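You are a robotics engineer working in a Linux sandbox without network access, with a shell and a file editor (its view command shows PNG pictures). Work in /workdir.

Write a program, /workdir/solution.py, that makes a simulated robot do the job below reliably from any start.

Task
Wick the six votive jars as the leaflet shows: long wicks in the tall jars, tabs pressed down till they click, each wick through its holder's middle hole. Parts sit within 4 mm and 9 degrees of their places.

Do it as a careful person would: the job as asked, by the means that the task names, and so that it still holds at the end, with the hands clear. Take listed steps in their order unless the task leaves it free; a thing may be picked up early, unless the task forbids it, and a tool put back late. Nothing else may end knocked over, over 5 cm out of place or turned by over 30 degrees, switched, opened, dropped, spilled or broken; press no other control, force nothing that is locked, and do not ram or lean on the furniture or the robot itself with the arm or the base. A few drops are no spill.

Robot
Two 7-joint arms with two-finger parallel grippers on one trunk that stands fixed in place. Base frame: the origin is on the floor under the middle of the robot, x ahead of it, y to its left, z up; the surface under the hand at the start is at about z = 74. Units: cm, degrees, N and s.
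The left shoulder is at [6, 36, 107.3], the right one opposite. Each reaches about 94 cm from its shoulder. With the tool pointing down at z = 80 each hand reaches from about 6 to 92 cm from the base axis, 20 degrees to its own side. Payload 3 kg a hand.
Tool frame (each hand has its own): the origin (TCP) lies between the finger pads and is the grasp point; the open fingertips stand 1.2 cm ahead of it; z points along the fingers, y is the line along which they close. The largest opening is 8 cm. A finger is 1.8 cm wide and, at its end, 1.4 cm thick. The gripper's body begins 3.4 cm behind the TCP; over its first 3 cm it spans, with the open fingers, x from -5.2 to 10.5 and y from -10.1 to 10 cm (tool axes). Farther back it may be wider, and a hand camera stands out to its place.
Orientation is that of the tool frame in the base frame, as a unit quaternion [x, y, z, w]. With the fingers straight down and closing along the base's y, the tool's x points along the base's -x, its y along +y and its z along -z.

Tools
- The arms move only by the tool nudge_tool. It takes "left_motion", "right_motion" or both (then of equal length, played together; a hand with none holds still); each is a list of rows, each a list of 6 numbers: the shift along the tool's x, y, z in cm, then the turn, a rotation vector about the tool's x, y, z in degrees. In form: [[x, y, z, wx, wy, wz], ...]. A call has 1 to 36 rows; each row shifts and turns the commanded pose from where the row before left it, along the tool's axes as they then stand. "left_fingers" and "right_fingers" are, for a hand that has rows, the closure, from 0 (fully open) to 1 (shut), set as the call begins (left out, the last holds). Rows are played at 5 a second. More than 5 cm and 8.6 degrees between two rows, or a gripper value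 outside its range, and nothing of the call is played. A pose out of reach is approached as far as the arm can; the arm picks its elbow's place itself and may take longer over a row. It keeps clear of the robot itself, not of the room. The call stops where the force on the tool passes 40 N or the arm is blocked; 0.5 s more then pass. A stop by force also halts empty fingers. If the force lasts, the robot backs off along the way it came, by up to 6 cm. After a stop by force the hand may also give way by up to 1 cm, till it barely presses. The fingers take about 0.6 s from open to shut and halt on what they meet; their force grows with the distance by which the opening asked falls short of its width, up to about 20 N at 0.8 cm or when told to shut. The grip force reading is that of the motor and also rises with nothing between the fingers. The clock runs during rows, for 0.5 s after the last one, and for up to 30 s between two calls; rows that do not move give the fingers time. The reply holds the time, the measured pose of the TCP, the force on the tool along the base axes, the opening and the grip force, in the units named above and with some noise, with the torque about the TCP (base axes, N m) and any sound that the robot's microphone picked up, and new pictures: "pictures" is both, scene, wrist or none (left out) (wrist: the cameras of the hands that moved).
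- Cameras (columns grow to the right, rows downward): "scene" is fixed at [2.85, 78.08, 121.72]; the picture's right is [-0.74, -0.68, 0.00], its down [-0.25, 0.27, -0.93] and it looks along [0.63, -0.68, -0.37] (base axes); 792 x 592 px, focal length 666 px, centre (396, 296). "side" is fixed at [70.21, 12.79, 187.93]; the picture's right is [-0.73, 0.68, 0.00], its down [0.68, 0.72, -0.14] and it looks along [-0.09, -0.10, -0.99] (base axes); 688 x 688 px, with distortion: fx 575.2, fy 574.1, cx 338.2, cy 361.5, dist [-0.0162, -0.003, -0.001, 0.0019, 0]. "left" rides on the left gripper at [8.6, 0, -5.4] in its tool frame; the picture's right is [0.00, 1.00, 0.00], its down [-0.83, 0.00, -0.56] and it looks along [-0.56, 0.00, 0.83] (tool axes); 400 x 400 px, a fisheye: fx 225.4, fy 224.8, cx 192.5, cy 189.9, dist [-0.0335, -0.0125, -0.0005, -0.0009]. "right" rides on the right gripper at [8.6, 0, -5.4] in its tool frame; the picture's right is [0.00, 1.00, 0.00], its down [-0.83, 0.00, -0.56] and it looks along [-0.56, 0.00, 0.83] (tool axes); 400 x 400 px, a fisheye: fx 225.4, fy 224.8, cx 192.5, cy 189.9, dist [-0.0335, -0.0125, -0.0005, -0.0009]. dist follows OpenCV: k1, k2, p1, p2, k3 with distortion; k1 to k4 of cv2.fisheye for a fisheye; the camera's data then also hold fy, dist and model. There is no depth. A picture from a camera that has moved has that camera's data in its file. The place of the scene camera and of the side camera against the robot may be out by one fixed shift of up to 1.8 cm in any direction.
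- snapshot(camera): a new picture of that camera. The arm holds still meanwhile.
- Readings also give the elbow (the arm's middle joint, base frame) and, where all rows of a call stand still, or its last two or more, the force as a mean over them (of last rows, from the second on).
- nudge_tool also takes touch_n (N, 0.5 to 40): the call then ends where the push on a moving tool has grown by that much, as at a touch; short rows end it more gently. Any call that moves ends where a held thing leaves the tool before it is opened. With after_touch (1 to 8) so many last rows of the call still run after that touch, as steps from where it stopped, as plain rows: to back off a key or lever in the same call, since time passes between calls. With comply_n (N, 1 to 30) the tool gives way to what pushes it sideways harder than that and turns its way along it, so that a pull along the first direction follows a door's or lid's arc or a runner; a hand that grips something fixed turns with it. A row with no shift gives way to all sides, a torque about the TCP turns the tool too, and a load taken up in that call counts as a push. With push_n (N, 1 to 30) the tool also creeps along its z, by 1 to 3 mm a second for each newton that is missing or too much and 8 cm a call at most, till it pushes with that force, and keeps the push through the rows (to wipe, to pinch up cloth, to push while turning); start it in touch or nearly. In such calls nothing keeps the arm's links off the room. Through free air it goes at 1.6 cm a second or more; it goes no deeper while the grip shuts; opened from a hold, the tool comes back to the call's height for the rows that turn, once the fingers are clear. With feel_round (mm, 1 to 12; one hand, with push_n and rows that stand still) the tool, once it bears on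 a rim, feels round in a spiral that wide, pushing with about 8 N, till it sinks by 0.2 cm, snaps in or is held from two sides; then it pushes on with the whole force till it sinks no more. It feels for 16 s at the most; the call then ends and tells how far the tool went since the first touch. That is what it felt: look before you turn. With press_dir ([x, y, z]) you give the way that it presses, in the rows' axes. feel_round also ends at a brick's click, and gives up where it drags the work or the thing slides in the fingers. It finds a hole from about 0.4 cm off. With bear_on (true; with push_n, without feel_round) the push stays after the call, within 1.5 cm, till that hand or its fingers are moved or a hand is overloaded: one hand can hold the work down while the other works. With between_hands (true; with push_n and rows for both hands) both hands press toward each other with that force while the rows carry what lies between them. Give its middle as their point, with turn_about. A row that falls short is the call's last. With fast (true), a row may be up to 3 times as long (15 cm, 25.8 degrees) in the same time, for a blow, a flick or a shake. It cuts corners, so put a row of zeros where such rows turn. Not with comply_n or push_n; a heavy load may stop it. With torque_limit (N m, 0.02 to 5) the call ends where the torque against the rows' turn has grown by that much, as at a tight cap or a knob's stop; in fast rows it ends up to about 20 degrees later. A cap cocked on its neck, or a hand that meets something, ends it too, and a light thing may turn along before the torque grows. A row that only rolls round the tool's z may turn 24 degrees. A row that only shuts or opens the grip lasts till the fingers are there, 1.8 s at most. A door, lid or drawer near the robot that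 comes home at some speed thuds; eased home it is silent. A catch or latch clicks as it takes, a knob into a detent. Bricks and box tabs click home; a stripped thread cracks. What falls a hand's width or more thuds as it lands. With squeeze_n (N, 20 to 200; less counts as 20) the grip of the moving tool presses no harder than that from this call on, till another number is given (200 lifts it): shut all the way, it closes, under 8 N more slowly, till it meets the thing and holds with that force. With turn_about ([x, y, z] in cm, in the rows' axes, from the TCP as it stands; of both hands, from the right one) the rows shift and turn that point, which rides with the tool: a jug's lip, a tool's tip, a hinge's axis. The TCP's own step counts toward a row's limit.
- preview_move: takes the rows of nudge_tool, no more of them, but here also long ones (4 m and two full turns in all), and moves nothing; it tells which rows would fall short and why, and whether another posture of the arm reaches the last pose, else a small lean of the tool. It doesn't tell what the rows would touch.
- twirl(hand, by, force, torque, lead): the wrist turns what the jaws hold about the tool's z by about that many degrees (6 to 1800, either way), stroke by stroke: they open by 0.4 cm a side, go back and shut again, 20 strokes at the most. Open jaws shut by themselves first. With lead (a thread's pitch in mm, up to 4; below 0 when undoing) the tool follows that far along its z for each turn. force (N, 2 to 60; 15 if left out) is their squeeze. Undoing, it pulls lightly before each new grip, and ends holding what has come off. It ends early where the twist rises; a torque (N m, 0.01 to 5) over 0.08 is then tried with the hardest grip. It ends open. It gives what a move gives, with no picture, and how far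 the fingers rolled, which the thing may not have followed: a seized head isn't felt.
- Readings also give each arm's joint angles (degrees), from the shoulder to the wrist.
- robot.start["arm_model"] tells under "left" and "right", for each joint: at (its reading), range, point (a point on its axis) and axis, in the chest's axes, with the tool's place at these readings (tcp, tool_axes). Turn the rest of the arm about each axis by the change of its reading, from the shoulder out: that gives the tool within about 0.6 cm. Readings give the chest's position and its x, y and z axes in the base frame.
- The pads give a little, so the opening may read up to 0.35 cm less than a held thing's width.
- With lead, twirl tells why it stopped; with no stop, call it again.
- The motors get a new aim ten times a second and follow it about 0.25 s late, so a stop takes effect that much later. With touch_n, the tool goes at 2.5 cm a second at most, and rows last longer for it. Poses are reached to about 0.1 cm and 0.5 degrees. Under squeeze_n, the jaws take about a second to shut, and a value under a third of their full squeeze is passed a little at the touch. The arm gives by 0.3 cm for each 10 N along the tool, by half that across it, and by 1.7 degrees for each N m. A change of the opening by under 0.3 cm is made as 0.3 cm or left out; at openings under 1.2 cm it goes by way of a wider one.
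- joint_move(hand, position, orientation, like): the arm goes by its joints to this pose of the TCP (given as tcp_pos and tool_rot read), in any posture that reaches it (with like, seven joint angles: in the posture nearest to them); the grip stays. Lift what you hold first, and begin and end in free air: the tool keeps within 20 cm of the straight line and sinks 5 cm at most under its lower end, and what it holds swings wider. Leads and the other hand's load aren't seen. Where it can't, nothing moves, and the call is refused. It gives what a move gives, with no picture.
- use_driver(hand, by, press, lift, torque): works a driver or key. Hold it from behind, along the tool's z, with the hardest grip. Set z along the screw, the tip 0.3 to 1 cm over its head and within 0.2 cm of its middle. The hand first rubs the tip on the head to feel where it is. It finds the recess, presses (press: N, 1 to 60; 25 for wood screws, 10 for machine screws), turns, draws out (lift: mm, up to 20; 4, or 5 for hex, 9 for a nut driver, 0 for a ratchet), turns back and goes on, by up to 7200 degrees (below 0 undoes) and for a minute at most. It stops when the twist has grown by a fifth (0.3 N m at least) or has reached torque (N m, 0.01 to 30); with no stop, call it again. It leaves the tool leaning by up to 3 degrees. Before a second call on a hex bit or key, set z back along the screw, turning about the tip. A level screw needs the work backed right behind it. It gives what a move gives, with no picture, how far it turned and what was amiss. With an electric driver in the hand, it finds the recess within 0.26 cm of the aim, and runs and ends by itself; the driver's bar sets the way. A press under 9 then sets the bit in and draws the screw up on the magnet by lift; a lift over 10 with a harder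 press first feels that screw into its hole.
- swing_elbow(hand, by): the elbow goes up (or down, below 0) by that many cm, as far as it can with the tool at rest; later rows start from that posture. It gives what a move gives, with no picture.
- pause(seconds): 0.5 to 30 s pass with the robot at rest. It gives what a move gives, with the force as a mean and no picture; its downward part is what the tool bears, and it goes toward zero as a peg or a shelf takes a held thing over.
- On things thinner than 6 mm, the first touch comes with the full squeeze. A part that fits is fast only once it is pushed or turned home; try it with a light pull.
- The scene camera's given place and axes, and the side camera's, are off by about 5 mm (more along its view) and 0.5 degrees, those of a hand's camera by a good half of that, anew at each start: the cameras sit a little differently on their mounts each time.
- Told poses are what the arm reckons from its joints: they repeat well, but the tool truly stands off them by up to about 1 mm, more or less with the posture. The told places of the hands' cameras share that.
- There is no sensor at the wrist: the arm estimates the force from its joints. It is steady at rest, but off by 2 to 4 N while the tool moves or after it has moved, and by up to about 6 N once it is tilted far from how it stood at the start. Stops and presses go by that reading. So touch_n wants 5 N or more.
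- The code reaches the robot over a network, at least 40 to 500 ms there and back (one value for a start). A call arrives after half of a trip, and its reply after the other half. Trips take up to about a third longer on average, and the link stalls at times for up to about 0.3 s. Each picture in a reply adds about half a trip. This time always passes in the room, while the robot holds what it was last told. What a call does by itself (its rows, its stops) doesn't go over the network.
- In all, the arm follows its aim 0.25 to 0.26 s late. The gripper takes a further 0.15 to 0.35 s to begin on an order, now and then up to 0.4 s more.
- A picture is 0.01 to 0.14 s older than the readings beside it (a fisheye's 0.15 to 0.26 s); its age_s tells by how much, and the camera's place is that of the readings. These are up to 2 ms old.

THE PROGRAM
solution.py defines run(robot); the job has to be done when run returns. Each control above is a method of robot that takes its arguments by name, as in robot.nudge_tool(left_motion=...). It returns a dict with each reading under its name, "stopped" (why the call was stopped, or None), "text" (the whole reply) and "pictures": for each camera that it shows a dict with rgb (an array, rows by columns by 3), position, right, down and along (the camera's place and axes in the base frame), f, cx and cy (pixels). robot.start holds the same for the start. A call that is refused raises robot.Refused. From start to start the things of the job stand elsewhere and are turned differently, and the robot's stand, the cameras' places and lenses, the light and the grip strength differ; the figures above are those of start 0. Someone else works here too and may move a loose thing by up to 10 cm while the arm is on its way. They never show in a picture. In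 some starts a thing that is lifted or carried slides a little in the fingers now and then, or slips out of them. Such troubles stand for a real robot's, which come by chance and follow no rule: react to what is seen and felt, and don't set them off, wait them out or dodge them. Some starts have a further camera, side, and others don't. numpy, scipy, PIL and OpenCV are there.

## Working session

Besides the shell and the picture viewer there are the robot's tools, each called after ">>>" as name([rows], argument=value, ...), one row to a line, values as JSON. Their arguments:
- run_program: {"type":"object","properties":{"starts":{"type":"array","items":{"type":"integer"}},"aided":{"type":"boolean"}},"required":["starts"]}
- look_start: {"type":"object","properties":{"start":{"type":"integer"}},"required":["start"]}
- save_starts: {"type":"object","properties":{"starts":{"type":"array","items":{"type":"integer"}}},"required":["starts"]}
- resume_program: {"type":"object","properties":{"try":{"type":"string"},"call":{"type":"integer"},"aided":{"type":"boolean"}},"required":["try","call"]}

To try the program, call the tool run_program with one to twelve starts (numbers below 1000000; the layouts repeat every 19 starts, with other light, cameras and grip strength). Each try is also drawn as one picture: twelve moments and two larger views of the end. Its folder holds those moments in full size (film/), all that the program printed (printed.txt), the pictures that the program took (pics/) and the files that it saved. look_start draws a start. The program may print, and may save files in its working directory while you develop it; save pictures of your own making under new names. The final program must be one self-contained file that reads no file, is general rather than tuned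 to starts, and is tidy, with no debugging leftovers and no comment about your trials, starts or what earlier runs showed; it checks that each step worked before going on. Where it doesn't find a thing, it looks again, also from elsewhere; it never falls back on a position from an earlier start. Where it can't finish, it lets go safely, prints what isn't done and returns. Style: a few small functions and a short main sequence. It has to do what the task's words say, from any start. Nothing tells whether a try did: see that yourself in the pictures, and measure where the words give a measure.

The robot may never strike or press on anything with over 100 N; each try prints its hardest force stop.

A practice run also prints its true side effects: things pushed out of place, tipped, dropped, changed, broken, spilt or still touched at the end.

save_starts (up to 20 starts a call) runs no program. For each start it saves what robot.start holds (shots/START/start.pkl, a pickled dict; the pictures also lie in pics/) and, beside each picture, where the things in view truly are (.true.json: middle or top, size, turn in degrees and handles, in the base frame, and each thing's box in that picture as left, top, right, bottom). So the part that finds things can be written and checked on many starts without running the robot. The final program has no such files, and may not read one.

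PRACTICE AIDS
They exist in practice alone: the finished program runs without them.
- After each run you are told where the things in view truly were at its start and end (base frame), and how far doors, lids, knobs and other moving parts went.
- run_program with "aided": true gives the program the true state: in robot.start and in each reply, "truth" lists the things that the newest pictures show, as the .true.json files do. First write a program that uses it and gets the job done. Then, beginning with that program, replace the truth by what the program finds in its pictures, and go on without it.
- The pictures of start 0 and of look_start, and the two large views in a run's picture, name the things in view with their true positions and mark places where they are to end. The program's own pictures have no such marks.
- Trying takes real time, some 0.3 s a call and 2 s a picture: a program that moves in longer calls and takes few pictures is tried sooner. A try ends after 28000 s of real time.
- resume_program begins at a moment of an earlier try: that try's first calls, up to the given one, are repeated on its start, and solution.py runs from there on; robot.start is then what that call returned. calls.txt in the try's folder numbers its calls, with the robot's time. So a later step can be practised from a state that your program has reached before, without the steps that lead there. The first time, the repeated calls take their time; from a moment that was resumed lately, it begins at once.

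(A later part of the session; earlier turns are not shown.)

View /workdir/pics/a.png

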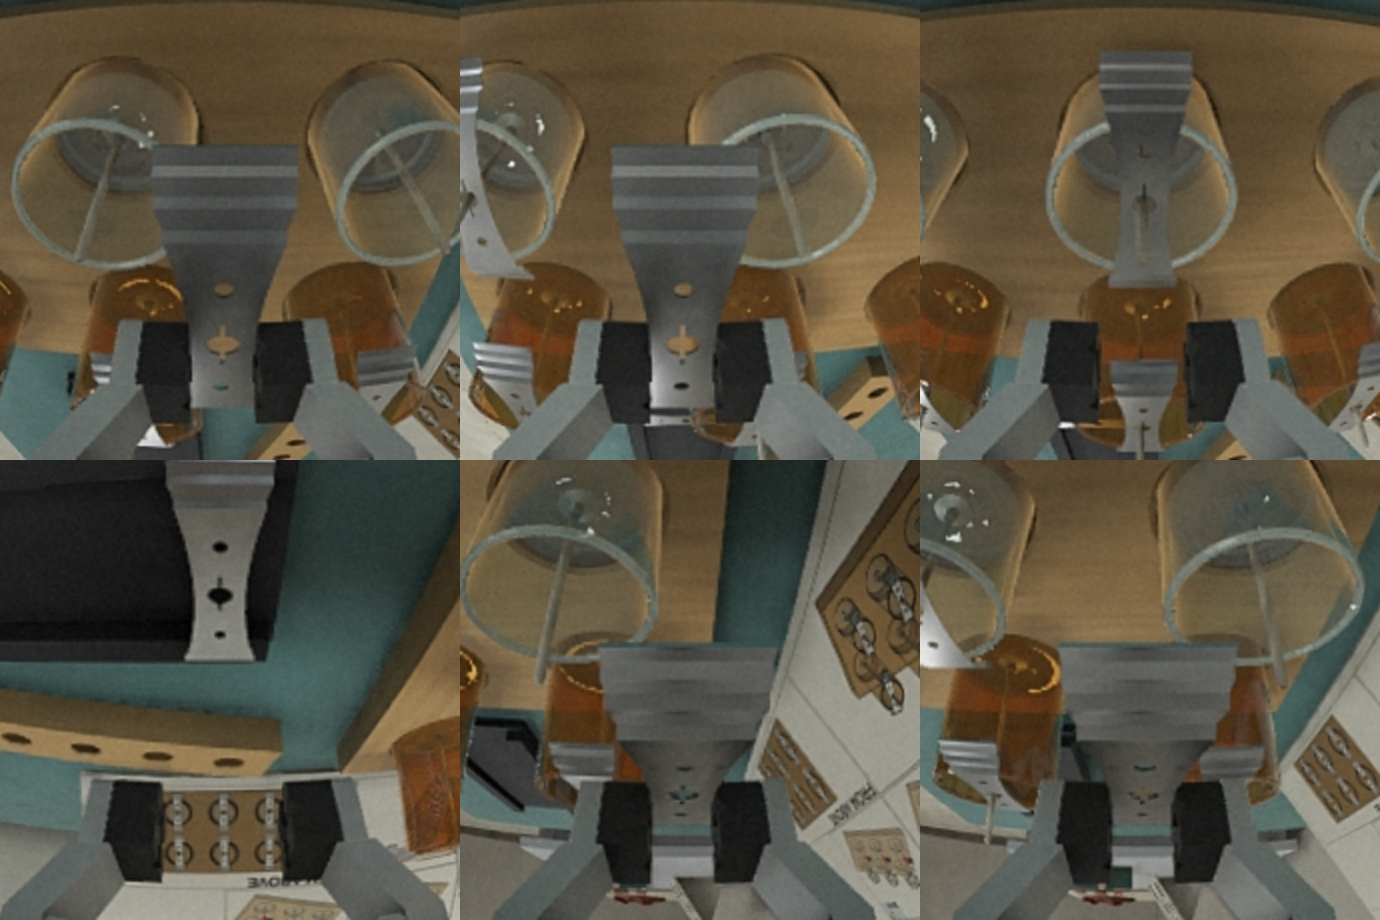

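```bash
cd /workdir/dev; wc -l p1.py p2.py p3.py harness.py; cat p1.py
```

```text
  452 p1.py
  507 p2.py
  449 p3.py
  124 harness.py
 1532 total
"""Wick six votive jars: jars into the board, wicks into the jars, holders over the wicks.

Units are cm and degrees in the base frame. A tool pose is [x, y, z, yaw, tilt]: the fingers close along a
level line, and a positive tilt points them toward the yaw's heading, which lowers the hand camera.
"""
from contextlib import suppress
from dataclasses import dataclass, field, replace
from functools import lru_cache
from itertools import groupby, islice, product

import cv2
import numpy as np
from scipy.ndimage import maximum_filter1d
from scipy.optimize import least_squares
from scipy.spatial.transform import Rotation

TABLE = 74.0
BOARD_TOP, POCKET_FLOOR, POCKET_RADIUS = TABLE + 2.2, TABLE + 1.0, 3.03
STRIP_TOP, STRIP_FLOOR, RACK_TOP = TABLE + 2.0, TABLE + 1.0, TABLE + 2.9
JAR_RADIUS, JAR_FLOOR, HOLDER_RISE = 2.9, 0.7, 0.9
LENGTH = {"tall jar": 7.8, "short jar": 5.4, "long wick": 9.5, "short wick": 7.1, "end of wick": 3.0}
SLAB = {"board": (30.0, 20.0, BOARD_TOP), "strip": (25.0, 4.4, STRIP_TOP), "rack": (26.4, 9.6, TABLE + 2.0)}
CAMERA_PLACE = np.array([8.6, 0, -5.4])
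CAMERA_AXES = np.array([[0, 1, 0], [-0.827, 0, -0.562], [-0.562, 0, 0.827]])
GRIPPER_PATCH = np.s_[372:395, 140:260]
AMBER, PALE = np.float32([2.0, -2.0, 0]), np.float32([0.3, 0.2, 0.8])
EX, EY, UP = np.eye(3)
RANDOM = np.random.default_rng(0)


class Setback(Exception):
    """A step went wrong, and may be tried again."""


class Unfinished(Exception):
    """A step can't be done."""


# ---------------------------------------------------------------- geometry

def wrap(angle, period=360):
    return (angle + period / 2) % period - period / 2


def heading(vector):
    return np.degrees(np.arctan2(vector[1], vector[0]))


def level(yaw):
    return np.array([np.cos(np.radians(yaw)), np.sin(np.radians(yaw)), 0.0])


def turned(yaw, pitch=0.0):
    """Axes turned to a heading, with their x raised by the pitch."""
    return Rotation.from_euler("ZY", np.stack(np.broadcast_arrays(yaw, -pitch), -1), degrees=True).as_matrix()


def tool_axes(yaw, tilt):
    return turned(yaw, tilt) @ np.diag([-1.0, 1.0, -1.0])


def apart(a, b):
    """Level distance between points."""
    return np.linalg.norm(np.asarray(a)[..., :2] - np.asarray(b)[..., :2], axis=-1)


def unit(vector):
    return vector / np.linalg.norm(vector, axis=-1, keepdims=True)


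def at_height(point, z):
    return np.array([point[0], point[1], z])


def lattice(xs, ys, zs):
    return np.array(list(product(xs, ys, zs)), float)


def span(low, high, step=1.0):
    return np.linspace(low, high, int(np.ceil(abs(high - low) / step)) + 1)


@dataclass(frozen=True, eq=False)
class Thing:
    """A part's pose. The origin is at its top (rim, tip or plate) and its z points up when it stands upright."""
    kind: str
    pos: np.ndarray
    axes: np.ndarray
    score: float = 0.0
    stray: bool = False

    def point(self, local):
        return self.pos + np.asarray(local, float) @ self.axes.T

    def shifted(self, shift):
        return replace(self, pos=self.pos + shift)

    @property
    def yaw(self):
        return heading(self.axes[:, 0])

    @property
    def lean(self):
        return np.degrees(np.arccos(np.clip(self.axes[2, 2], -1, 1)))


# ---------------------------------------------------------------- pictures

class View:
    """A hand-camera picture in log colour, balanced on the white gripper, which is then blanked out."""

    def __init__(self, picture, mount, gap):
        self.picture, self.mount = picture, mount
        self.told = np.array([picture["right"], picture["down"], picture["along"]], float)
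        colour = np.log(picture["rgb"].astype(np.float32) + 20)
        colour -= np.median(colour[GRIPPER_PATCH], axis=(0, 1))
        blank = np.where(self.hidden(gap), np.nan, 0).astype(np.float32)[..., None]
        self.layers = {blur: cv2.GaussianBlur(colour, (0, 0), 0.7 * blur) + blank for blur in (1, 2, 4)}

    @property
    def axes(self):
        return Rotation.from_rotvec(self.mount[3:]).as_matrix() @ self.told

    @property
    def eye(self):
        return self.picture["position"] + self.mount[:3] @ self.told

    def lens(self, rays):
        """Pixels of rays given in the camera's axes."""
        picture = self.picture
        off_axis = np.hypot(rays[..., 0], rays[..., 1]) + 1e-9
        angle = np.arctan2(off_axis, rays[..., 2])
        k1, k2, k3, k4 = map(float, picture["dist"])
        square = np.minimum(angle, 1.2) ** 2
        scale = angle * (1 + square * (k1 + square * (k2 + square * (k3 + square * k4)))) / off_axis
        return np.stack([rays[..., 0] * scale * float(picture["f"]) + float(picture["cx"]),
                         rays[..., 1] * scale * float(picture["fy"]) + float(picture["cy"])], -1)

    def hidden(self, gap):
        """Pixels that show the gripper or lie outside the lens circle."""
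        solids = [lattice((-3, 2.6), (y, y + 1), (-9, -3.0)) for y in range(-12, 12)]
        for side in (1, -1):
            solids.append(lattice((-1.1, 1.2), side * (gap / 2 + np.array([0.0, 1.7])), (-0.9, 1.4)))
            solids.append(np.vstack([lattice((-1.2, 1.3), side * (gap / 2 + np.array([0.6, 1.9])), [-0.6]),
                                     lattice((-1.3, 1.5), side * (gap / 2 + np.array([1.0, 3.2])), (-2.0, -3.4))]))
        mask = np.ones(self.picture["rgb"].shape[:2], np.uint8)
        cv2.circle(mask, (round(self.picture["cx"]), round(self.picture["cy"])), int(0.96 * self.picture["f"]), 0, -1)
        for solid in solids:
            pixels = self.lens((solid - CAMERA_PLACE) @ CAMERA_AXES.T).round().astype(np.int32)
            cv2.fillConvexPoly(mask, cv2.convexHull(pixels), 1)
        return mask > 0

    def pixels(self, points, precision=np.float32):
        return self.lens((points - self.eye).astype(precision) @ self.axes.T.astype(precision))

    def read(self, pixels, blur=1):
        grid = pixels.reshape(len(pixels), -1, 2).astype(np.float32)
        colours = cv2.remap(self.layers[blur], grid, None, cv2.INTER_LINEAR, borderValue=(np.nan,) * 3)
        return colours.reshape(*pixels.shape[:-1], 3)

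    def colours(self, points, blur=1):
        return self.read(self.pixels(points), blur)

    def across(self, points, tangents, half_width, blur):
        """Colours on a curve and just to either side of it."""
        middle = self.pixels(points)
        normal = (self.pixels(points + 0.2 * tangents) - middle)[..., ::-1] * np.float32([1, -1])
        reach = half_width * self.picture["f"] / np.linalg.norm(points - self.eye, axis=-1) + 0.7 + 0.9 * blur
        normal *= (reach / (np.linalg.norm(normal, axis=-1) + 1e-6))[..., None]
        return [self.read(middle + side * normal, blur) for side in (0, 1, -1)]

    def line(self, points, tangents, half_width, tint, blur):
        """From 0 to 1, how clearly a thin line runs through each point that has more of a tint than both sides."""
        middle, left, right = (colours @ tint for colours in self.across(points, tangents, half_width, blur))
        return soft(np.sqrt(np.maximum(middle - left, 0) * np.maximum(middle - right, 0)))

    def edge(self, points, tangents, blur):
        """From 0 to 1, how clearly the colour steps across each point."""
        _, left, right = self.across(points, tangents, 0.0, blur)
        return soft(np.linalg.norm(left - right, axis=-1) / 2)


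def soft(contrast):
    return contrast / (np.abs(contrast) + 0.15)


def warmth(colours):
    """Red over green: below zero on the teal table, near zero on metal and paper, above it on wood and amber."""
    return colours[..., 0] - colours[..., 1]


def yellowness(colours):
    return colours[..., 1] - colours[..., 2]


def greyness(colours):
    """From 1 on bare metal to about -1 on anything coloured or black."""
    darkness = np.maximum(-0.9 - colours[..., 1], 0) / 2
    return 1 - np.minimum((np.hypot(warmth(colours), yellowness(colours) + 0.05) + darkness) / 0.14, 1.4) ** 2


def seen_mean(samples, doubt=0.1):
    """Mean along the last axis over the samples in sight; it shrinks where few are."""
    seen = np.isfinite(samples)
    return np.where(seen, samples, 0).sum(-1) / ((1 - doubt) * seen.sum(-1) + doubt * samples.shape[-1])


# ---------------------------------------------------------------- shapes

def ring(radius, count, centre=(0, 0, 0)):
    """Points and tangents of a level circle."""
    angles = np.linspace(0, 2 * np.pi, count, endpoint=False)
    out = np.c_[np.cos(angles), np.sin(angles), np.zeros(count)]
    return np.stack([centre + radius * out, np.cross(UP, out)])


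def stroke(start, end, count):
    """Points and tangents of a straight line."""
    start, end = np.array(start, float), np.array(end, float)
    points = start + (np.arange(count)[:, None] + 0.5) / count * (end - start)
    return np.stack([points, np.tile((end - start) / np.linalg.norm(end - start), (count, 1))])


def outline(length, width, step):
    corners = np.array([[1, 1, 0], [-1, 1, 0], [-1, -1, 0], [1, -1, 0]]) * [length / 2, width / 2, 0]
    return np.hstack([stroke(a, b, int(np.ceil(np.linalg.norm(a - b) / step)))
                      for a, b in zip(corners, np.roll(corners, 1, 0))])


def placed(shape, pos, axes):
    """A shape's points and tangents at each of many poses."""
    axes = np.swapaxes(axes, -1, -2).astype(np.float32)
    points, tangents = shape.astype(np.float32)
    return pos[:, None].astype(np.float32) + points @ axes, tangents @ axes


def holder_side(side):
    """One long edge of a holder: narrow at the waist, stepping down toward both ends."""
    x = np.r_[np.linspace(-2.8, 2.8, 13), -4.2, -3.75, -3.25, 3.25, 3.75, 4.2]
    points = np.c_[x, side * np.minimum(0.73 + 0.036 * x ** 2, 1.2), -0.27 * np.maximum(np.ceil(2 * abs(x) - 6), 0)]
    return np.stack([points, np.c_[np.ones_like(x), side * 0.072 * x * (abs(x) < 3.5), 0 * x]])


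POCKETS = lattice((-10, 0, 10), (-5, 5), [0])
STRIP_HOLES = lattice(4.0 * (np.arange(6) - 2.5), [0], [0])
RACK_SLOTS = lattice(4.3 * (np.arange(6) - 2.5), [0], [RACK_TOP - SLAB["rack"][2]])
HOLDER_HOLES = lattice((-1.78, 0, 1.78), [0], [0])
RIM, TAB = ring(2.71, 32, (0, 0, -0.03)), ring(0.67, 10, (0, 0, 0.05))
BOARD_EDGES = np.hstack([outline(30, 20, 2.5)] + [ring(POCKET_RADIUS, 14, centre) for centre in POCKETS])
STRIP_EDGES = np.hstack([outline(25, 4.4, 2.5)] + [ring(0.85, 8, centre) for centre in STRIP_HOLES])
HOLDER_EDGES = np.hstack([holder_side(1), holder_side(-1)]
                         + [stroke((x, -1, -0.8), (x, 1, -0.8), 4) for x in (-4.45, 4.45)]
                         + [ring(radius, 8, centre) for centre, radius in zip(HOLDER_HOLES, (0.17, 0.32, 0.17))])
HOLDER_PLATE = np.hstack([stroke((-4, y, -0.1), (4, y, -0.1), 8) for y in (-0.45, 0.45)])


def match_board(view, kind, pos, axes, blur):
    return view.edge(*placed(BOARD_EDGES, pos, axes), blur)


def match_strip(view, kind, pos, axes, blur):
    return view.edge(*placed(STRIP_EDGES, pos, axes), blur)


def match_holder(view, kind, pos, axes, blur):
    """Grey metal within the holder's outline."""
    plate = view.colours(placed(HOLDER_PLATE, pos, axes)[0], blur)
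    return np.hstack([view.edge(*placed(HOLDER_EDGES, pos, axes), blur), greyness(plate)])


def match_rack(view, kind, pos, axes, blur):
    across = turned(90)
    return np.hstack([match_holder(view, kind, pos + axes @ slot, axes @ across, blur) for slot in RACK_SLOTS])


def match_jar(view, kind, pos, axes, blur):
    """The rim, and for a jar that is not upright also the outline of its wall."""
    rim = view.line(*placed(RIM, pos, axes), 0.13, AMBER if kind == "tall jar" else PALE, blur)
    if axes[0, 2, 2] > 0.8:
        return rim
    along = axes[:, None, :, 2]
    sight = view.eye - pos[:, None]
    sight -= along * (sight * along).sum(-1, keepdims=True)
    ratio = np.minimum(JAR_RADIUS / np.linalg.norm(sight, axis=-1, keepdims=True), 1)
    toward, beside = unit(sight), np.cross(along, unit(sight))
    depths = np.linspace(0.1, 0.9, 8)[:, None] * LENGTH[kind]
    angles = np.arccos(ratio) * np.linspace(-0.85, 0.85, 8)[:, None]
    curves = [(JAR_RADIUS * (ratio * toward + side * np.sqrt(1 - ratio ** 2) * beside) - depths * along, along)
              for side in (1, -1)]
    curves += [(JAR_RADIUS * (np.cos(angles) * toward + np.sin(angles) * beside) - depth * along,
                np.cos(angles) * beside - np.sin(angles) * toward) for depth in (0, LENGTH[kind])]
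    return np.hstack([rim] + [view.edge(pos[:, None] + points, tangents, blur) for points, tangents in curves])


def match_wick(view, kind, pos, axes, blur):
    """A pale rod that ends at the tip, with a tab at its foot."""
    rod = np.hstack([stroke((0, 0, -0.1), (0, 0, 1 - LENGTH[kind]), 16), stroke((0, 0, 0.2), (0, 0, -0.3), 4),
                     stroke((0, 0, 0.2), (0, 0, 0.7), 4)])
    found = view.line(*placed(rod, pos, axes), 0.14, PALE, blur) * np.r_[np.full(20, 1.2), np.full(4, -1.2)]
    if kind == "end of wick":
        return found
    return np.hstack([found, view.edge(*placed(TAB, pos - LENGTH[kind] * axes[:, :, 2], axes), blur)])


def match_tab(view, kind, pos, axes, blur):
    face = view.colours(placed(ring(0.35, 10), pos, axes)[0], blur)
    return np.hstack([view.edge(*placed(TAB, pos, axes), blur), greyness(face) / 2])


MATCH = {"board": match_board, "strip": match_strip, "rack": match_rack, "holder": match_holder,
         "jar": match_jar, "wick": match_wick, "tab": match_tab}
CLEARLY = {"board": 0.3, "strip": 0.4, "rack": 0.4, "holder": 0.3, "jar": 0.17, "wick": 0.4, "tab": 0.25}
SURELY = {"holder": 0.35, "jar": 0.35, "wick": 0.45}
CLOSELY = (0.3, 0.3, 0), (0, 0, 1)


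def family(kind):
    return kind.split()[-1]


def scores(views, kind, pos, axes, blur=1):
    """How well a kind of thing, at each of many poses, matches the views."""
    match = MATCH[family(kind)]
    return np.concatenate([
        seen_mean(np.hstack([match(view, kind, pos[i:i + 4000], axes[i:i + 4000], blur) for view in views]))
        for i in range(0, len(pos), 4000)])


def fit(views, thing, shift, turn=(0, 0, 0), frame=np.eye(3), pivot=(0, 0, 0), blurs=(2, 2, 2, 1, 1, 1, 1, 1, 1)):
    """The best matching pose near the given one, by a shrinking random search along and about the frame's axes."""
    spread = np.r_[shift, np.radians(turn)]
    free = spread > 0
    mean, cover = np.zeros(free.sum()), np.eye(free.sum())
    for blur in blurs:
        draws = np.vstack([mean, RANDOM.multivariate_normal(mean, cover, 60 * free.sum())])
        steps = np.zeros((len(draws), 6))
        steps[:, free] = draws * spread[free]
        axes = Rotation.from_rotvec(steps[:, 3:] @ frame.T).as_matrix() @ thing.axes
        pos = thing.point(pivot) + steps[:, :3] @ frame.T - axes @ np.asarray(pivot, float)
        found = scores(views, thing.kind, pos, axes, blur)
        best = np.argsort(0.002 * (draws ** 2).sum(1) - found)[:5 * free.sum() + 3]
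        mean = np.average(draws[best], axis=0, weights=1 / np.arange(1, len(best) + 1))
        cover = 0.9 * (draws[best] - mean).T @ (draws[best] - mean) / len(best) + 0.1 * cover
    return replace(thing, pos=pos[best[0]], axes=axes[best[0]], score=found[best[0]])


# ---------------------------------------------------------------- finding things on the table

CELL = 0.5
FIELD = np.stack(np.meshgrid(np.arange(20, 110, CELL), np.arange(-62, 102, CELL), [0.0], indexing="ij"), -1)[:, :, 0]


def plan_view(views, z):
    """The table from straight above, as far as things lie at height z."""
    total, weights = 0, 1e-12
    for view in views:
        colours = view.colours(FIELD + z * UP)
        weight = np.isfinite(colours[..., :1]) * np.linalg.norm(FIELD + z * UP - view.eye, axis=-1)[..., None] ** -6.0
        total, weights = total + np.nan_to_num(colours) * weight * 1e9, weights + weight * 1e9
    return np.where(weights > 1e-11, total / weights, np.nan)


def materials(views, z):
    """Masks of what the plan view shows."""
    colours = plan_view(views, z)
    table = (warmth(colours) < -0.13) & (yellowness(colours) < 0.15)
    light = colours[..., 1] - np.median(colours[table][:, 1])
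    wood = (warmth(colours) + yellowness(colours) > 0.28) & (light > -0.45)
    grey = np.isfinite(light) & ~table & ~wood
    top = np.zeros(table.shape, np.uint8)
    cells = cv2.findNonZero(cv2.morphologyEx(table.astype(np.uint8), cv2.MORPH_OPEN, np.ones((7, 7), np.uint8)))
    top = cv2.fillConvexPoly(top, cv2.convexHull(cells), 1) > 0
    return {"table": table, "top": top, "wood": wood & top, "grey": grey & top,
            "dark": grey & top & (light < -0.4), "pale": grey & (light > -0.2)}


def best_rectangle(inside, around, size, yaws, open_back=False):
    """The rectangle that best covers one mask with the other in a band round it: (score, place, yaw)."""
    reach = int((np.hypot(*size) / 2 + 3) / CELL)
    offsets = np.moveaxis(np.mgrid[-reach:reach + 1, -reach:reach + 1], 0, -1) * CELL
    best = []
    for yaw in yaws:
        local = offsets @ turned(yaw)[:2, :2]
        outside = (np.abs(local) - np.array(size) / 2).max(-1)
        core, band = outside < 0, (outside > 0.5) & (outside < 2.5) & ~(open_back & (local[..., 0] > 0))
        score = sum(cv2.filter2D(mask.astype(np.float32), -1, part / part.sum(), borderType=cv2.BORDER_CONSTANT)
                    for mask, part in ((inside, core), (around, band)))
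        cell = np.unravel_index(score.argmax(), score.shape)
        best.append((score[cell] / 2, FIELD[cell], yaw))
    return max(best, key=lambda entry: entry[0])


def covered(thing, margin):
    """The cells of the plan view that a board, strip or rack takes up."""
    local = (FIELD - thing.pos) @ thing.axes
    return (np.abs(local[..., :2]) < np.array(SLAB[thing.kind][:2]) / 2 + margin).all(-1)


def find_slab(views, kind, inside, around):
    """The likeliest places by colour are tried until one also has the right shape."""
    *size, top = SLAB[kind]
    for _ in range(4):
        _, place, yaw = best_rectangle(inside, around, size, range(0, 180, 4))
        slab = fit(views, Thing(kind, place + top * UP, turned(yaw)), (0.5, 0.5, 0), (0, 0, 2))
        if slab.score > 0.4:
            return slab
        inside = inside * ~covered(slab, 4)
    return None


def find_leaflet(views):
    """The leaflet, placed by its foot edge, from which it leans back."""
    seen = materials(views, TABLE)
    score, place, yaw = best_rectangle(seen["pale"], seen["table"] | seen["wood"], (8, 43), range(-40, 41, 3), True)
    return Thing("leaflet", place - 4 * level(yaw) + TABLE * UP + turned(yaw, 60) @ [15.4, 0, 0], turned(yaw, 60), score)


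def peaks(places, values, distance, floor):
    """Indices of the best values over a floor that keep a distance from better ones."""
    chosen = []
    for index in np.argsort(-values)[:np.count_nonzero(values > floor)]:
        if all(np.linalg.norm(places[index] - places[other]) > distance for other in chosen):
            chosen.append(index)
    return chosen


def holder_in_slot(rack, slot):
    return Thing("holder", rack.point(slot), rack.axes @ turned(90))


def calibrate(views, rack):
    """Corrects a hand camera's mount, which the views share, until they all agree on where the holders lie."""
    mount, sightings = views[0].mount, []
    for view in views:
        near = fit([view], rack, (0.4, 0.4, 0), (0, 0, 1))
        for slot in RACK_SLOTS:
            holder = fit([view], holder_in_slot(near, slot), (0.12, 0.12, 0), (0, 0, 1.5))
            if holder.score > 0.45 and unit(view.eye - holder.pos)[2] > 0.6:
                sightings.append((view, slot, view.pixels(holder.point(HOLDER_HOLES))))

    def moved_rack(values):
        return Thing("rack", rack.pos + [values[6], values[7], 0], turned(rack.yaw + values[8]))

    def misfit(values):
        mount[:] = values[:6]
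        errors = [view.pixels(holder_in_slot(moved_rack(values), slot).point(HOLDER_HOLES), float) - pixels
                  for view, slot, pixels in sightings]
        return np.r_[np.ravel(errors), values[:3] / 0.4, values[3:6] / 0.008]

    solved = least_squares(misfit, np.r_[mount, 0, 0, 0], loss="soft_l1")
    errors = misfit(solved.x)
    return len(sightings) >= 10 and np.median(np.abs(errors[:-6])) < 0.6
```

```bash
cd /workdir/dev; cat p2.py
```

```text
def confirm(views, thing, shift=0.25):
    """The thing where the views show it, near where it was; None if they don't."""
    turn = 0 if is_round(thing) and thing.lean < 5 else 1.5
    seen = fit(views, thing, (shift, shift, 0), (0, 0, turn))
    return seen if seen.score > CLEARLY[family(thing.kind)] and apart(seen.pos, thing.pos) < 1.5 else None


def find_wicks(views, strip):
    """The wicks in the strip; a long one shows an end where a short one has none."""
    wicks = []
    for hole in strip.point(STRIP_HOLES):
        for kind in ("long wick", "short wick"):
            end = Thing("end of wick", at_height(hole, STRIP_FLOOR + LENGTH[kind]), np.eye(3))
            seen = fit(views, end, (0.1, 0.1, 0), blurs=(2, 1, 1))
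            if seen.score > 0.45 and apart(seen.pos, hole) < 0.6:
                wicks.append(replace(seen, kind=kind))
                break
    return wicks


# ---------------------------------------------------------------- what is known to be where

SOLIDS = {  # half length, half width, outer and inner radius, bottom and top of each piece
    "table": [(300, 300, 0, -1, -50, 0)], "leaflet": [(15.4, 21.4, 0, -1, -14, 0.3)],
    "board": [(15, 10, 0, -1, -2.2, 0)], "strip": [(12.5, 2.2, 0, -1, -2, 0)], "rack": [(13.2, 4.8, 0, -1, -2, 0)],
    "holder": [(4.45, 1.2, 0, -1, -HOLDER_RISE, 0)],
    **{kind: [(0, 0, JAR_RADIUS, 2.6, -LENGTH[kind], 0), (0, 0, JAR_RADIUS, -1, -LENGTH[kind], JAR_FLOOR - LENGTH[kind])]
       for kind in ("tall jar", "short jar")},
    **{kind: [(0, 0, 0.14, -1, -LENGTH[kind], 0), (0, 0, 0.75, -1, -LENGTH[kind], 0.1 - LENGTH[kind])]
       for kind in ("long wick", "short wick")}}


def is_round(thing):
    return family(thing.kind) in ("jar", "wick")


def distance(thing, points):
    """How far points are from a thing; zero within it."""
    x, y, z = np.moveaxis((points - thing.pos) @ thing.axes, -1, 0)
    gaps = []
    for half_x, half_y, outer, inner, bottom, top in SOLIDS[thing.kind]:
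        out = np.hypot(np.maximum(abs(x) - half_x, 0), np.maximum(abs(y) - half_y, 0))
        gaps.append(np.hypot(np.maximum(np.maximum(out - outer, inner - out), 0),
                             np.maximum(np.maximum(z - top, bottom - z), 0)))
    return np.min(gaps, axis=0)


@lru_cache
def hull(kind):
    """Points on the outside of a part, in its own frame."""
    points = []
    for half_x, half_y, outer, _, bottom, top in SOLIDS[kind]:
        section = ring(outer, 12)[0] if outer else lattice(span(-half_x, half_x, 1.5), (-half_y, half_y), [0])
        points += [section[::4 if outer and outer < 0.2 else 1] + z * UP for z in span(bottom, top, 2)]
    return np.vstack(points)


def middle(thing):
    return thing.point([0, 0, -LENGTH.get(thing.kind, HOLDER_RISE) / 2])


def resting(kind, place, axes, floor):
    """A part with its middle over a place and its lowest point on a floor."""
    part = Thing(kind, np.zeros(3), axes)
    return part.shifted(at_height(place - middle(part), floor - part.point(hull(kind))[:, 2].min()))


def alike(part, other, tolerance):
    """Whether two parts lie in about the same place, with their long axes along the same line."""
    axis = 2 if is_round(part) else 0
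    return (np.linalg.norm(middle(part) - middle(other)) < tolerance
            and abs(part.axes[:, axis] @ other.axes[:, axis]) > 0.96)


@dataclass(eq=False)
class Station:
    """A pocket of the board, with the kinds of parts that it takes and those that it has."""
    pocket: np.ndarray
    kinds: dict
    parts: dict = field(default_factory=dict)

    def goal(self, step, board):
        kind = self.kinds[step]
        if step == "jar":
            return Thing(kind, at_height(board.point(self.pocket), POCKET_FLOOR + LENGTH[kind]), np.eye(3))
        jar = self.parts["jar"]
        if step == "wick":
            return Thing(kind, jar.point([0, 0, JAR_FLOOR - LENGTH[jar.kind] + LENGTH[kind]]), np.eye(3))
        return Thing(kind, at_height(self.parts["wick"].pos, jar.pos[2] + 0.1), turned(board.yaw + 90))


def stations_of(board):
    """The tall jars take the row that is farther from the robot's left shoulder."""
    stations = []
    far = np.sign(board.axes[:, 1] @ [1, -0.5, 0])
    for side, jar, wick in ((far, "tall jar", "long wick"), (-far, "short jar", "short wick")):
        row = sorted(POCKETS[POCKETS[:, 1] * side > 0], key=lambda pocket: board.point(pocket) @ [0.3, 1, 0])
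        stations += [Station(pocket, {"jar": jar, "wick": wick, "holder": "holder"}) for pocket in row]
    return stations


class Scene:
    """Where everything was last seen."""

    def __init__(self):
        self.fixed = {"table": Thing("table", TABLE * UP, np.eye(3))}
        self.loose, self.missing, self.stations = [], [], []
        self.top, self.setbacks = None, 0

    def things(self):
        return [*self.fixed.values(), *self.loose, *(p for station in self.stations for p in station.parts.values())]

    def distance(self, points, *skip):
        return np.min([distance(thing, points) for thing in self.things() if thing not in skip], axis=0)

    def perches(self, centre, radius):
        """Points on the table, and on or in the things there, on which a part may have come to rest."""
        places = FIELD[self.top & (apart(FIELD, centre) < radius)]
        found = [places[self.distance(places + (TABLE + 1) * UP, *self.loose) > 0] + TABLE * UP,
                 self.fixed["board"].point(POCKETS + (POCKET_FLOOR - BOARD_TOP) * UP),
                 self.fixed["strip"].point(STRIP_HOLES + (STRIP_FLOOR - STRIP_TOP) * UP)]
        for thing in self.things():
            if family(thing.kind) in (*SLAB, "holder", "jar") and thing.lean < 5:
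                above = places + thing.pos[2] * UP
                found.append(above[(distance(thing, above) < 0.6) | (apart(above, thing.pos) < JAR_RADIUS)])
            if family(thing.kind) == "jar":
                inside = places + (thing.pos[2] - LENGTH[thing.kind] + JAR_FLOOR) * UP
                found.append(inside[apart(inside, thing.pos) < 2])
        found = np.vstack(found)
        return found[apart(found, centre) < radius]

    def is_free(self, part):
        """Whether a part could be there without cutting into anything else, and isn't a known one seen again."""
        core = middle(part) + 0.7 * (part.point(hull(part.kind)) - middle(part))
        slabs = [self.fixed[kind] for kind in SLAB]
        return (self.distance(core, *slabs) == 0).mean() < 0.1 and not any(
            alike(part, other, 1.6) for other in self.things() if family(other.kind) == family(part.kind))

    def free_spots(self, part):
        """Roomy places on the table for a part, those near it and near the board first."""
        inland = cv2.distanceTransform(self.top.astype(np.uint8), cv2.DIST_L2, 3)[::4, ::4].ravel() * CELL
        places = FIELD[::4, ::4].reshape(-1, 3) + (TABLE + 1) * UP
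        room = np.minimum(self.distance(places, self.fixed["table"], part), inland - 1.5)
        way = apart(places, self.fixed["board"].pos) + apart(places, part.pos)
        return places[peaks(places, np.where(room > 4.5, np.minimum(room, 10) - 0.15 * way, -99), 6, -98)[:30]]

    def swap(self, old, new):
        self.loose = [new if part is old else part for part in self.loose]

    def lose(self, part):
        self.loose.remove(part)
        self.missing.append(part)

    def move_board(self, board):
        """Notes where the board is now; what stands in it has gone along."""
        old, self.fixed["board"] = self.fixed["board"], board
        turn = board.axes @ old.axes.T
        for station in self.stations:
            station.parts = {step: replace(part, pos=board.pos + turn @ (part.pos - old.pos), axes=turn @ part.axes)
                             for step, part in station.parts.items()}


# ---------------------------------------------------------------- the arms

STILL = [0.0] * 6
REACH, CARRY_MARGIN, EASY, MOST_SETBACKS = 69.8, 2.0, 8.0, 30


def balls(radius, xs, ys, zs):
    points = lattice(xs, ys, zs)
    return np.c_[points, np.full(len(points), radius)]


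BODY = np.vstack([balls(1, (-1.3, 0, 1.3), span(-9.2, 9.2, 1.3), [-4.4]),
                  balls(2, (-1.3, 1.3), span(-8.4, 8.4, 2.2), [-7.5]),
                  balls(1.2, [-4.1], span(-3.3, 3.3, 1.4), (-6.2, -8)),
                  balls(1.2, (8.2, 9.5), (-0.4, 0.4), (-6.2, -7.4)), balls(1, (4, 5.5, 7), [0], [-8]),
                  balls(5, [0], [0], (-12, -15)), balls(6, [0], [0], (-19, -24))])
PAD = lattice(span(-0.9, 0.9, 0.05), [0], span(-0.9, 1.2, 0.05))


def finger_balls(gap):
    tips = balls(0.25, (-0.65, 0, 0.65), gap / 2 + np.array([0.25, 1.15]), (0.95, 0.3, -0.4))
    knuckles = balls(0.8, (-0.3, 0.3), gap / 2 + np.array([1.9]), (-1.9, -2.9))
    return np.vstack([tips, knuckles, tips * [1, -1, 1, 1], knuckles * [1, -1, 1, 1]])


def spread_out(poses, local):
    """Where points of the tool frame are at each pose."""
    return poses[:, None, :3] + local @ np.swapaxes(tool_axes(poses[:, 3], poses[:, 4]), 1, 2)


def raised(pose, height):
    return pose + [0, 0, height, 0, 0]


def moved(pose, shift):
    return pose + np.r_[shift, 0, 0]


class Arm:
    """One arm with its commanded pose, its camera and the part that it holds."""

    def __init__(self, robot, name, scene):
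        self.robot, self.name, self.scene = robot, name, scene
        self.side = 1 if name == "left" else -1
        self.shoulder = np.array([6, 36 * self.side, 107.3])
        self.mount, self.load, self.other, self.parked = np.zeros(6), None, None, True
        self.aim, self.heard, self.grip, self.misses = np.zeros(5), "", None, []
        self.note(robot.start)
        self.sync()

    def note(self, reply):
        self.reply = reply
        self.pos = np.array(reply[f"{self.name}_tcp_pos"], float)
        self.axes = Rotation.from_quat(reply[f"{self.name}_tool_rot"]).as_matrix()
        self.gap = reply[f"{self.name}_gripper_width"]
        self.heard += str(reply.get("heard", ""))

    def sync(self):
        """Takes the measured pose for the commanded one, as the robot does after a stop."""
        yaw = self.aim[3] + wrap(heading(self.axes[:, 1]) - 90 - self.aim[3])
        self.aim = np.r_[self.pos, yaw, np.degrees(np.arctan2(-self.axes[2, 0], -self.axes[2, 2]))]
        self.aim_axes = self.axes

    def into_tool(self, part):
        return replace(part, pos=(part.pos - self.pos) @ self.axes, axes=self.axes.T @ part.axes)

    def held(self):
        return replace(self.load, pos=self.pos + self.axes @ self.load.pos, axes=self.axes @ self.load.axes)

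    def rows(self, poses, step, turn):
        """Rows that lead from the commanded pose through the given ones."""
        rows, last, pos, axes = [], self.aim, self.aim[:3], self.aim_axes
        for pose in poses:
            roll = Rotation.from_matrix(axes @ tool_axes(*last[3:]).T).as_rotvec()
            angle = np.linalg.norm((pose - last)[3:]) + np.degrees(np.linalg.norm(roll))
            count = int(max(np.linalg.norm((pose - last)[:3]) / step, angle / turn)) + 1
            for share in np.arange(1, count + 1) / count:
                goal = last + share * (pose - last)
                goal_axes = Rotation.from_rotvec(roll * (1 - share)).as_matrix() @ tool_axes(*goal[3:])
                twist = Rotation.from_matrix(axes.T @ goal_axes).as_rotvec(degrees=True)
                rows.append(np.r_[(goal[:3] - pos) @ axes, twist].tolist())
                pos, axes = goal[:3], goal_axes
            last = pose
        return rows

    def play(self, rows, gap=None, **options):
        """Plays rows until one is stopped or falls short; tells whether all went through."""
        if gap is not None:
            options[f"{self.name}_fingers"] = float(np.clip(1 - gap / 8, 0, 1))
        for first in range(0, len(rows), 36):
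            self.note(self.robot.nudge_tool(**{f"{self.name}_motion": rows[first:first + 36]}, **options))
            through = not self.reply["stopped"] and "out of reach" not in self.reply["text"]
            if not through or "push_n" in options:
                self.sync()
            if self.load and (self.gap < 0.4 * self.grip.width or "left the tool" in (self.reply["stopped"] or "")):
                self.scene.missing.append(self.held())
                self.load = None
                raise Setback("a part slipped out of the fingers")
            if not through:
                return False
        return True

    def move(self, *poses, step=3.0, **options):
        rows = self.rows(poses, step, 7.5)
        self.aim, self.aim_axes = poses[-1], tool_axes(*poses[-1][3:])
        return self.play(rows, **options)

    def miss(self, pose, why):
        """Gives up a pose, and shuns those like it from now on."""
        self.misses.append(pose)
        raise Setback(why)

    def settle(self, pose):
        """Goes to a pose in free air, and makes up for what the arm falls short of it."""
        if not self.move(pose):
            self.miss(pose, "the arm didn't get there")
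        if np.linalg.norm(pose[:3] - self.pos) > 0.07 or np.abs(self.axes - self.aim_axes).max() > 0.007:
            self.sync()
            self.move(pose)

    def lower(self, height, touch, beyond=0.0, step=0.5):
        """Goes straight down to a touch that is due at a height; an early one has to be felt twice.

        Tells how far above that height the tool ends.
        """
        for _ in range(4):
            before = self.pos[2]
            self.move(raised(self.aim, height - beyond - before), step=step, touch_n=touch)
            if self.pos[2] < height + 0.25 or self.pos[2] > before - 0.15:
                break
        return self.pos[2] - height

    def push_down(self, force, **options):
        self.play([STILL] * 6, push_n=force, press_dir=(-UP @ self.axes).tolist(), **options)

    def set_gap(self, gap):
        self.play([STILL] * 4, gap)

    def wrist(self, poses):
        """Where the wrist's last bend is, which lies off the tool's axis toward the shoulder."""
        along = tool_axes(poses[:, 3], poses[:, 4])[:, :, 2]
        back = poses[:, :3] - 20.7 * along - self.shoulder
        return self.shoulder + back - 8.8 * unit(back - along * (back * along).sum(1, keepdims=True))

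    def stretch(self, poses):
        return np.linalg.norm(self.wrist(poses) - self.shoulder, axis=1)

    def twist(self, poses):
        """The yaw, counted from the middle of what the wrist allows."""
        return poses[..., 3] - heading((poses[..., :3] - self.shoulder).T) + 45 * self.side

    def unwound(self, poses):
        poses = np.array(poses, float)
        poses[..., 3] += wrap(self.twist(poses)) - self.twist(poses)
        return poses

    def strain(self, poses):
        """How awkward each pose is; infinite if out of reach."""
        stretch, twist = self.stretch(poses), self.twist(poses)
        misses = sum((abs(poses - miss) < [3, 3, 6, 25, 9]).all(1) for miss in self.misses)
        cost = abs(twist - 45 * self.side) / 90 + np.maximum(stretch - 68, 0) + np.maximum(27 - stretch, 0) / 2
        return np.where((stretch < REACH) & (abs(twist) < 155) & (misses < 2), cost + 2 * misses, np.inf)

    def room(self, poses, shape, skip=None):
        """The least distance, at each pose, between things and a set of balls that ride with the tool."""
        return (self.scene.distance(spread_out(poses, shape[:, :3]), skip) - shape[:, 3]).min(1)

    def forearm_room(self, poses):
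        wrist = self.wrist(poses)[:, None]
        return self.scene.distance(wrist + unit(self.shoulder - wrist) * np.c_[[0, 8, 16]]).min(1) - 6.5

    def check_reach(self, *poses):
        """Asks the robot whether it can go through these poses."""
        def short(count):
            rows = self.rows(poses[:count], 40, 60)
            return "fall short" in self.robot.preview_move(**{f"{self.name}_motion": rows})["text"]

        self.other.park()
        if short(len(poses)):
            self.miss(poses[0] if short(1) else poses[-1], "a pose is out of reach")

    def route(self, goal, gap):
        """Poses that lead to a goal, or to just over it, passing low over whatever lies between."""
        share = np.linspace(0, 1, int(max(apart(self.aim, goal) / 1.5, abs(goal - self.aim)[3:].max() / 4)) + 2)
        ways = [self.aim + np.c_[share, share, share, turn, turn] * (goal - self.aim)
                for turn in (share, np.minimum(2 * share, 1), np.maximum(2 * share - 1, 0))]
        way = min(ways, key=lambda poses: max(self.stretch(poses).max(), REACH))
        shape = [BODY, finger_balls(self.gap), finger_balls(gap)]
        if self.load:
            points = self.load.point(hull(self.load.kind))
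            shape.append(np.c_[points, np.zeros(len(points))])
        lowest, way[:, 2] = way[:, 2].copy(), 115
        for _ in range(14):
            room = np.minimum(self.room(way, np.vstack(shape)), self.forearm_room(way))
            way[:, 2] = np.maximum(way[:, 2] - np.maximum(room - CARRY_MARGIN, 0), lowest)
        way[:, 2] = maximum_filter1d(way[:, 2], 5)
        return way

    def travel(self, goal, gap=None):
        """Rises clear, and only then sets the fingers and goes on; the other arm makes way first."""
        self.other.park()
        self.parked = False
        goal = self.unwound(goal)
        way = self.route(goal, self.gap if gap is None else gap)
        rise = way[0, 2] - self.aim[2]
        if not (rise < 0.3 or self.move(way[0], step=2)) or not self.move(*way[::-2][::-1], gap=gap):
            self.miss(goal, "the arm was stopped on its way")

    def park(self):
        if not self.parked:
            self.travel([38, 62 * self.side, 106, 0, 0])
            self.parked = True

    def look_from(self, pose, gap=None):
        self.travel(pose, gap)
        self.play([STILL] * 2, pictures="wrist")
        return View(self.reply["pictures"][self.name], self.mount, self.gap)

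    def viewpoint(self, target, yaw, tilt, reach):
        """(cost, pose) for the pose nearest to the wished one that has the target in the middle of the picture."""
        changes = lattice(range(-60, 61, 20), (-24, -12, 0, 12, 24), (0, 4, 8, 14))
        yaws, tilts, reaches = ([yaw, tilt, reach] + changes).T
        sight = CAMERA_PLACE + reaches[:, None] * CAMERA_AXES[2]
        poses = self.unwound(np.c_[target - np.einsum("nij,nj->ni", tool_axes(yaws, tilts), sight), yaws, tilts])
        room = self.room(poses, np.vstack([BODY, finger_balls(self.gap)]))
        cost = abs(changes) @ [0.03, 0.07, 0.15] + 0.3 * self.strain(poses) + 3 * np.maximum(CARRY_MARGIN - room, 0)
        return cost.min(), poses[cost.argmin()]

    def look_at(self, target, turns, tilt, reach):
        """Views of a target from several sides, as many as are in reach."""
        views = []
        for turn in turns:
            cost, pose = self.viewpoint(target, heading(target - self.shoulder) + turn, tilt, reach)
            with suppress(Setback):
                views += [self.look_from(pose)] if cost < np.inf else []
        return views


# ---------------------------------------------------------------- choosing grips

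@dataclass(frozen=True)
class Handling:
    spots: list     # where a part may be gripped and how wide it is there; the first spot is the one for fitting it
    bites: tuple    # how far the fingertips may reach below that spot
    plays: tuple    # how much wider the fingers may be while they go over it
    release: float  # how much they open to let go


HANDLING = {
    "jar": Handling([((0, 0, -0.8), 5.75), ((0, 0, -2.5), 5.75), ((0, 0, -4.5), 5.75)], (1.2, 0.6), (2.25, 1.0), 1.2),
    "wick": Handling([((0, 0, -depth), 0.16) for depth in (0.7, 2, 3.5, 5)], (0.7, 0.45, 0.3, 0.2), (2.25, 1.2), 1.8),
    "holder": Handling([((0, 0, -0.1), 1.35)] + [((side * x, 0, z), width) for side in (1, -1)
                                                 for x, z, width in ((2, -0.1, 1.75), (3.8, -0.6, 2.3))],
                       (0.3, 0.15, 0.06), (1.25, 0.5), 0.45)}
TILTS = (-70, -60, -52, -45, -38, -30, -20, -10, 0, 10, 20, 30, 38, 45)


@dataclass(frozen=True, eq=False)
class Grip:
    arm: Arm
    part: Thing
    spot: tuple
    width: float
    gap: float
    pose: np.ndarray
    cost: float

    @property
    def load(self):
        axes = tool_axes(*self.pose[3:])
        return replace(self.part, pos=(self.part.pos - self.pose[:3]) @ axes, axes=axes.T @ self.part.axes)


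def closing_yaws(part):
    """The yaws at which the fingers close squarely on a part."""
    if is_round(part) and not 5 < part.lean < 175:
        return np.arange(0, 360, 15.0)
    return heading(part.axes[:, 2 if is_round(part) else 0]) + np.array([0, 180.0])


def pitch(axes, yaw):
    """How far a part is pitched about the line on which the fingers close at this yaw."""
    return np.degrees(np.arctan2(-axes[:, 2] @ level(yaw), axes[2, 2]))


@lru_cache
def pad_point(tilt, bite):
    """The middle of the pads at a given height over their lowest corner."""
    height = PAD @ tool_axes(0, tilt)[2]
    return PAD[abs(height - height.min() - bite) < 0.03].mean(0)


def pose_for(load, goal, yaw):
    """The tool pose, at about this yaw, that brings a held part to a goal."""
    tilt = wrap(pitch(goal.axes, yaw) - pitch(tool_axes(0, 0) @ load.axes, 0))
    if not is_round(load):
        yaw += wrap(goal.yaw - heading(tool_axes(yaw, tilt) @ load.axes[:, 0]), 180)
    foot = [0, 0, -LENGTH.get(load.kind, 0)]
    return np.r_[goal.point(foot) - tool_axes(yaw, tilt) @ load.point(foot), yaw, tilt]


def handling_cost(arm, poses, gap, part):
    """How awkward or tight each pose is for gripping or releasing a part; infinite where it can't be done."""
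    cost = arm.strain(poses) + abs(poses[:, 4]) / 16
    cost[abs(poses[:, 4]) > 80] = np.inf
    valid = np.isfinite(cost)
    poses = poses[valid]
    own = (distance(part, spread_out(poses, BODY[:, :3])) - BODY[:, 3]).min(1)
    body = np.min([arm.room(poses, BODY, part), arm.forearm_room(poses), own + 0.8 * (own > 0.1)], axis=0)
    fingers = arm.room(poses, finger_balls(gap), part)
    tight = 4 * np.maximum(1.5 - body, 0) ** 2 + 12 * np.maximum(0.5 - fingers, 0) ** 2
    cost[valid] += np.where((body > 0.3) & (fingers > 0.02), tight, np.inf)
    return cost


def grips(arms, part, firm=False):
    """The ways in which a part can be taken where it lies; firm ones are those for fitting it."""
    found, handling = [], HANDLING[family(part.kind)]
    for arm, (rank, (spot, width)) in product(arms, enumerate(handling.spots[:1 if firm else None])):
        for bite, play in product(handling.bites[:1 if firm else None], handling.plays):
            poses = arm.unwound([[*part.point(spot) - tool_axes(yaw, tilt) @ pad_point(tilt, bite), yaw, tilt]
                                 for yaw in closing_yaws(part) for tilt in TILTS])
            costs = handling_cost(arm, poses, width + play, part) + 0.5 * rank + 5 * (1 - bite / handling.bites[0])
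            found += [Grip(arm, part, spot, width, width + play, pose, cost + 0.3 * arm.parked)
                      for pose, cost in zip(poses, costs) if np.isfinite(cost)]
            if np.isfinite(costs).any():
                break
    return found


def transfers(choices, goal):
    """(cost, grip, pose) for the ways to bring a part to a goal with one of the grips, the best first."""
    def sort(grip):
        return grip.arm.name, grip.spot, round(pitch(grip.load.axes, 0) / 3)

    found = []
    for _, alike in groupby(sorted(choices, key=sort), sort):
        alike = sorted(alike, key=lambda grip: grip.cost)[:3]
        arm, gap = alike[0].arm, alike[0].width + HANDLING[family(goal.kind)].release
        poses = arm.unwound([pose_for(alike[0].load, goal, yaw) for yaw in closing_yaws(goal)])
        found += [(grip.cost + cost + abs(pose[3] - grip.pose[3]) / 300, grip, pose)
                  for pose, cost in zip(poses, handling_cost(arm, poses, gap, goal)) for grip in alike if cost < np.inf]
    return sorted(found, key=lambda option: option[0])
```

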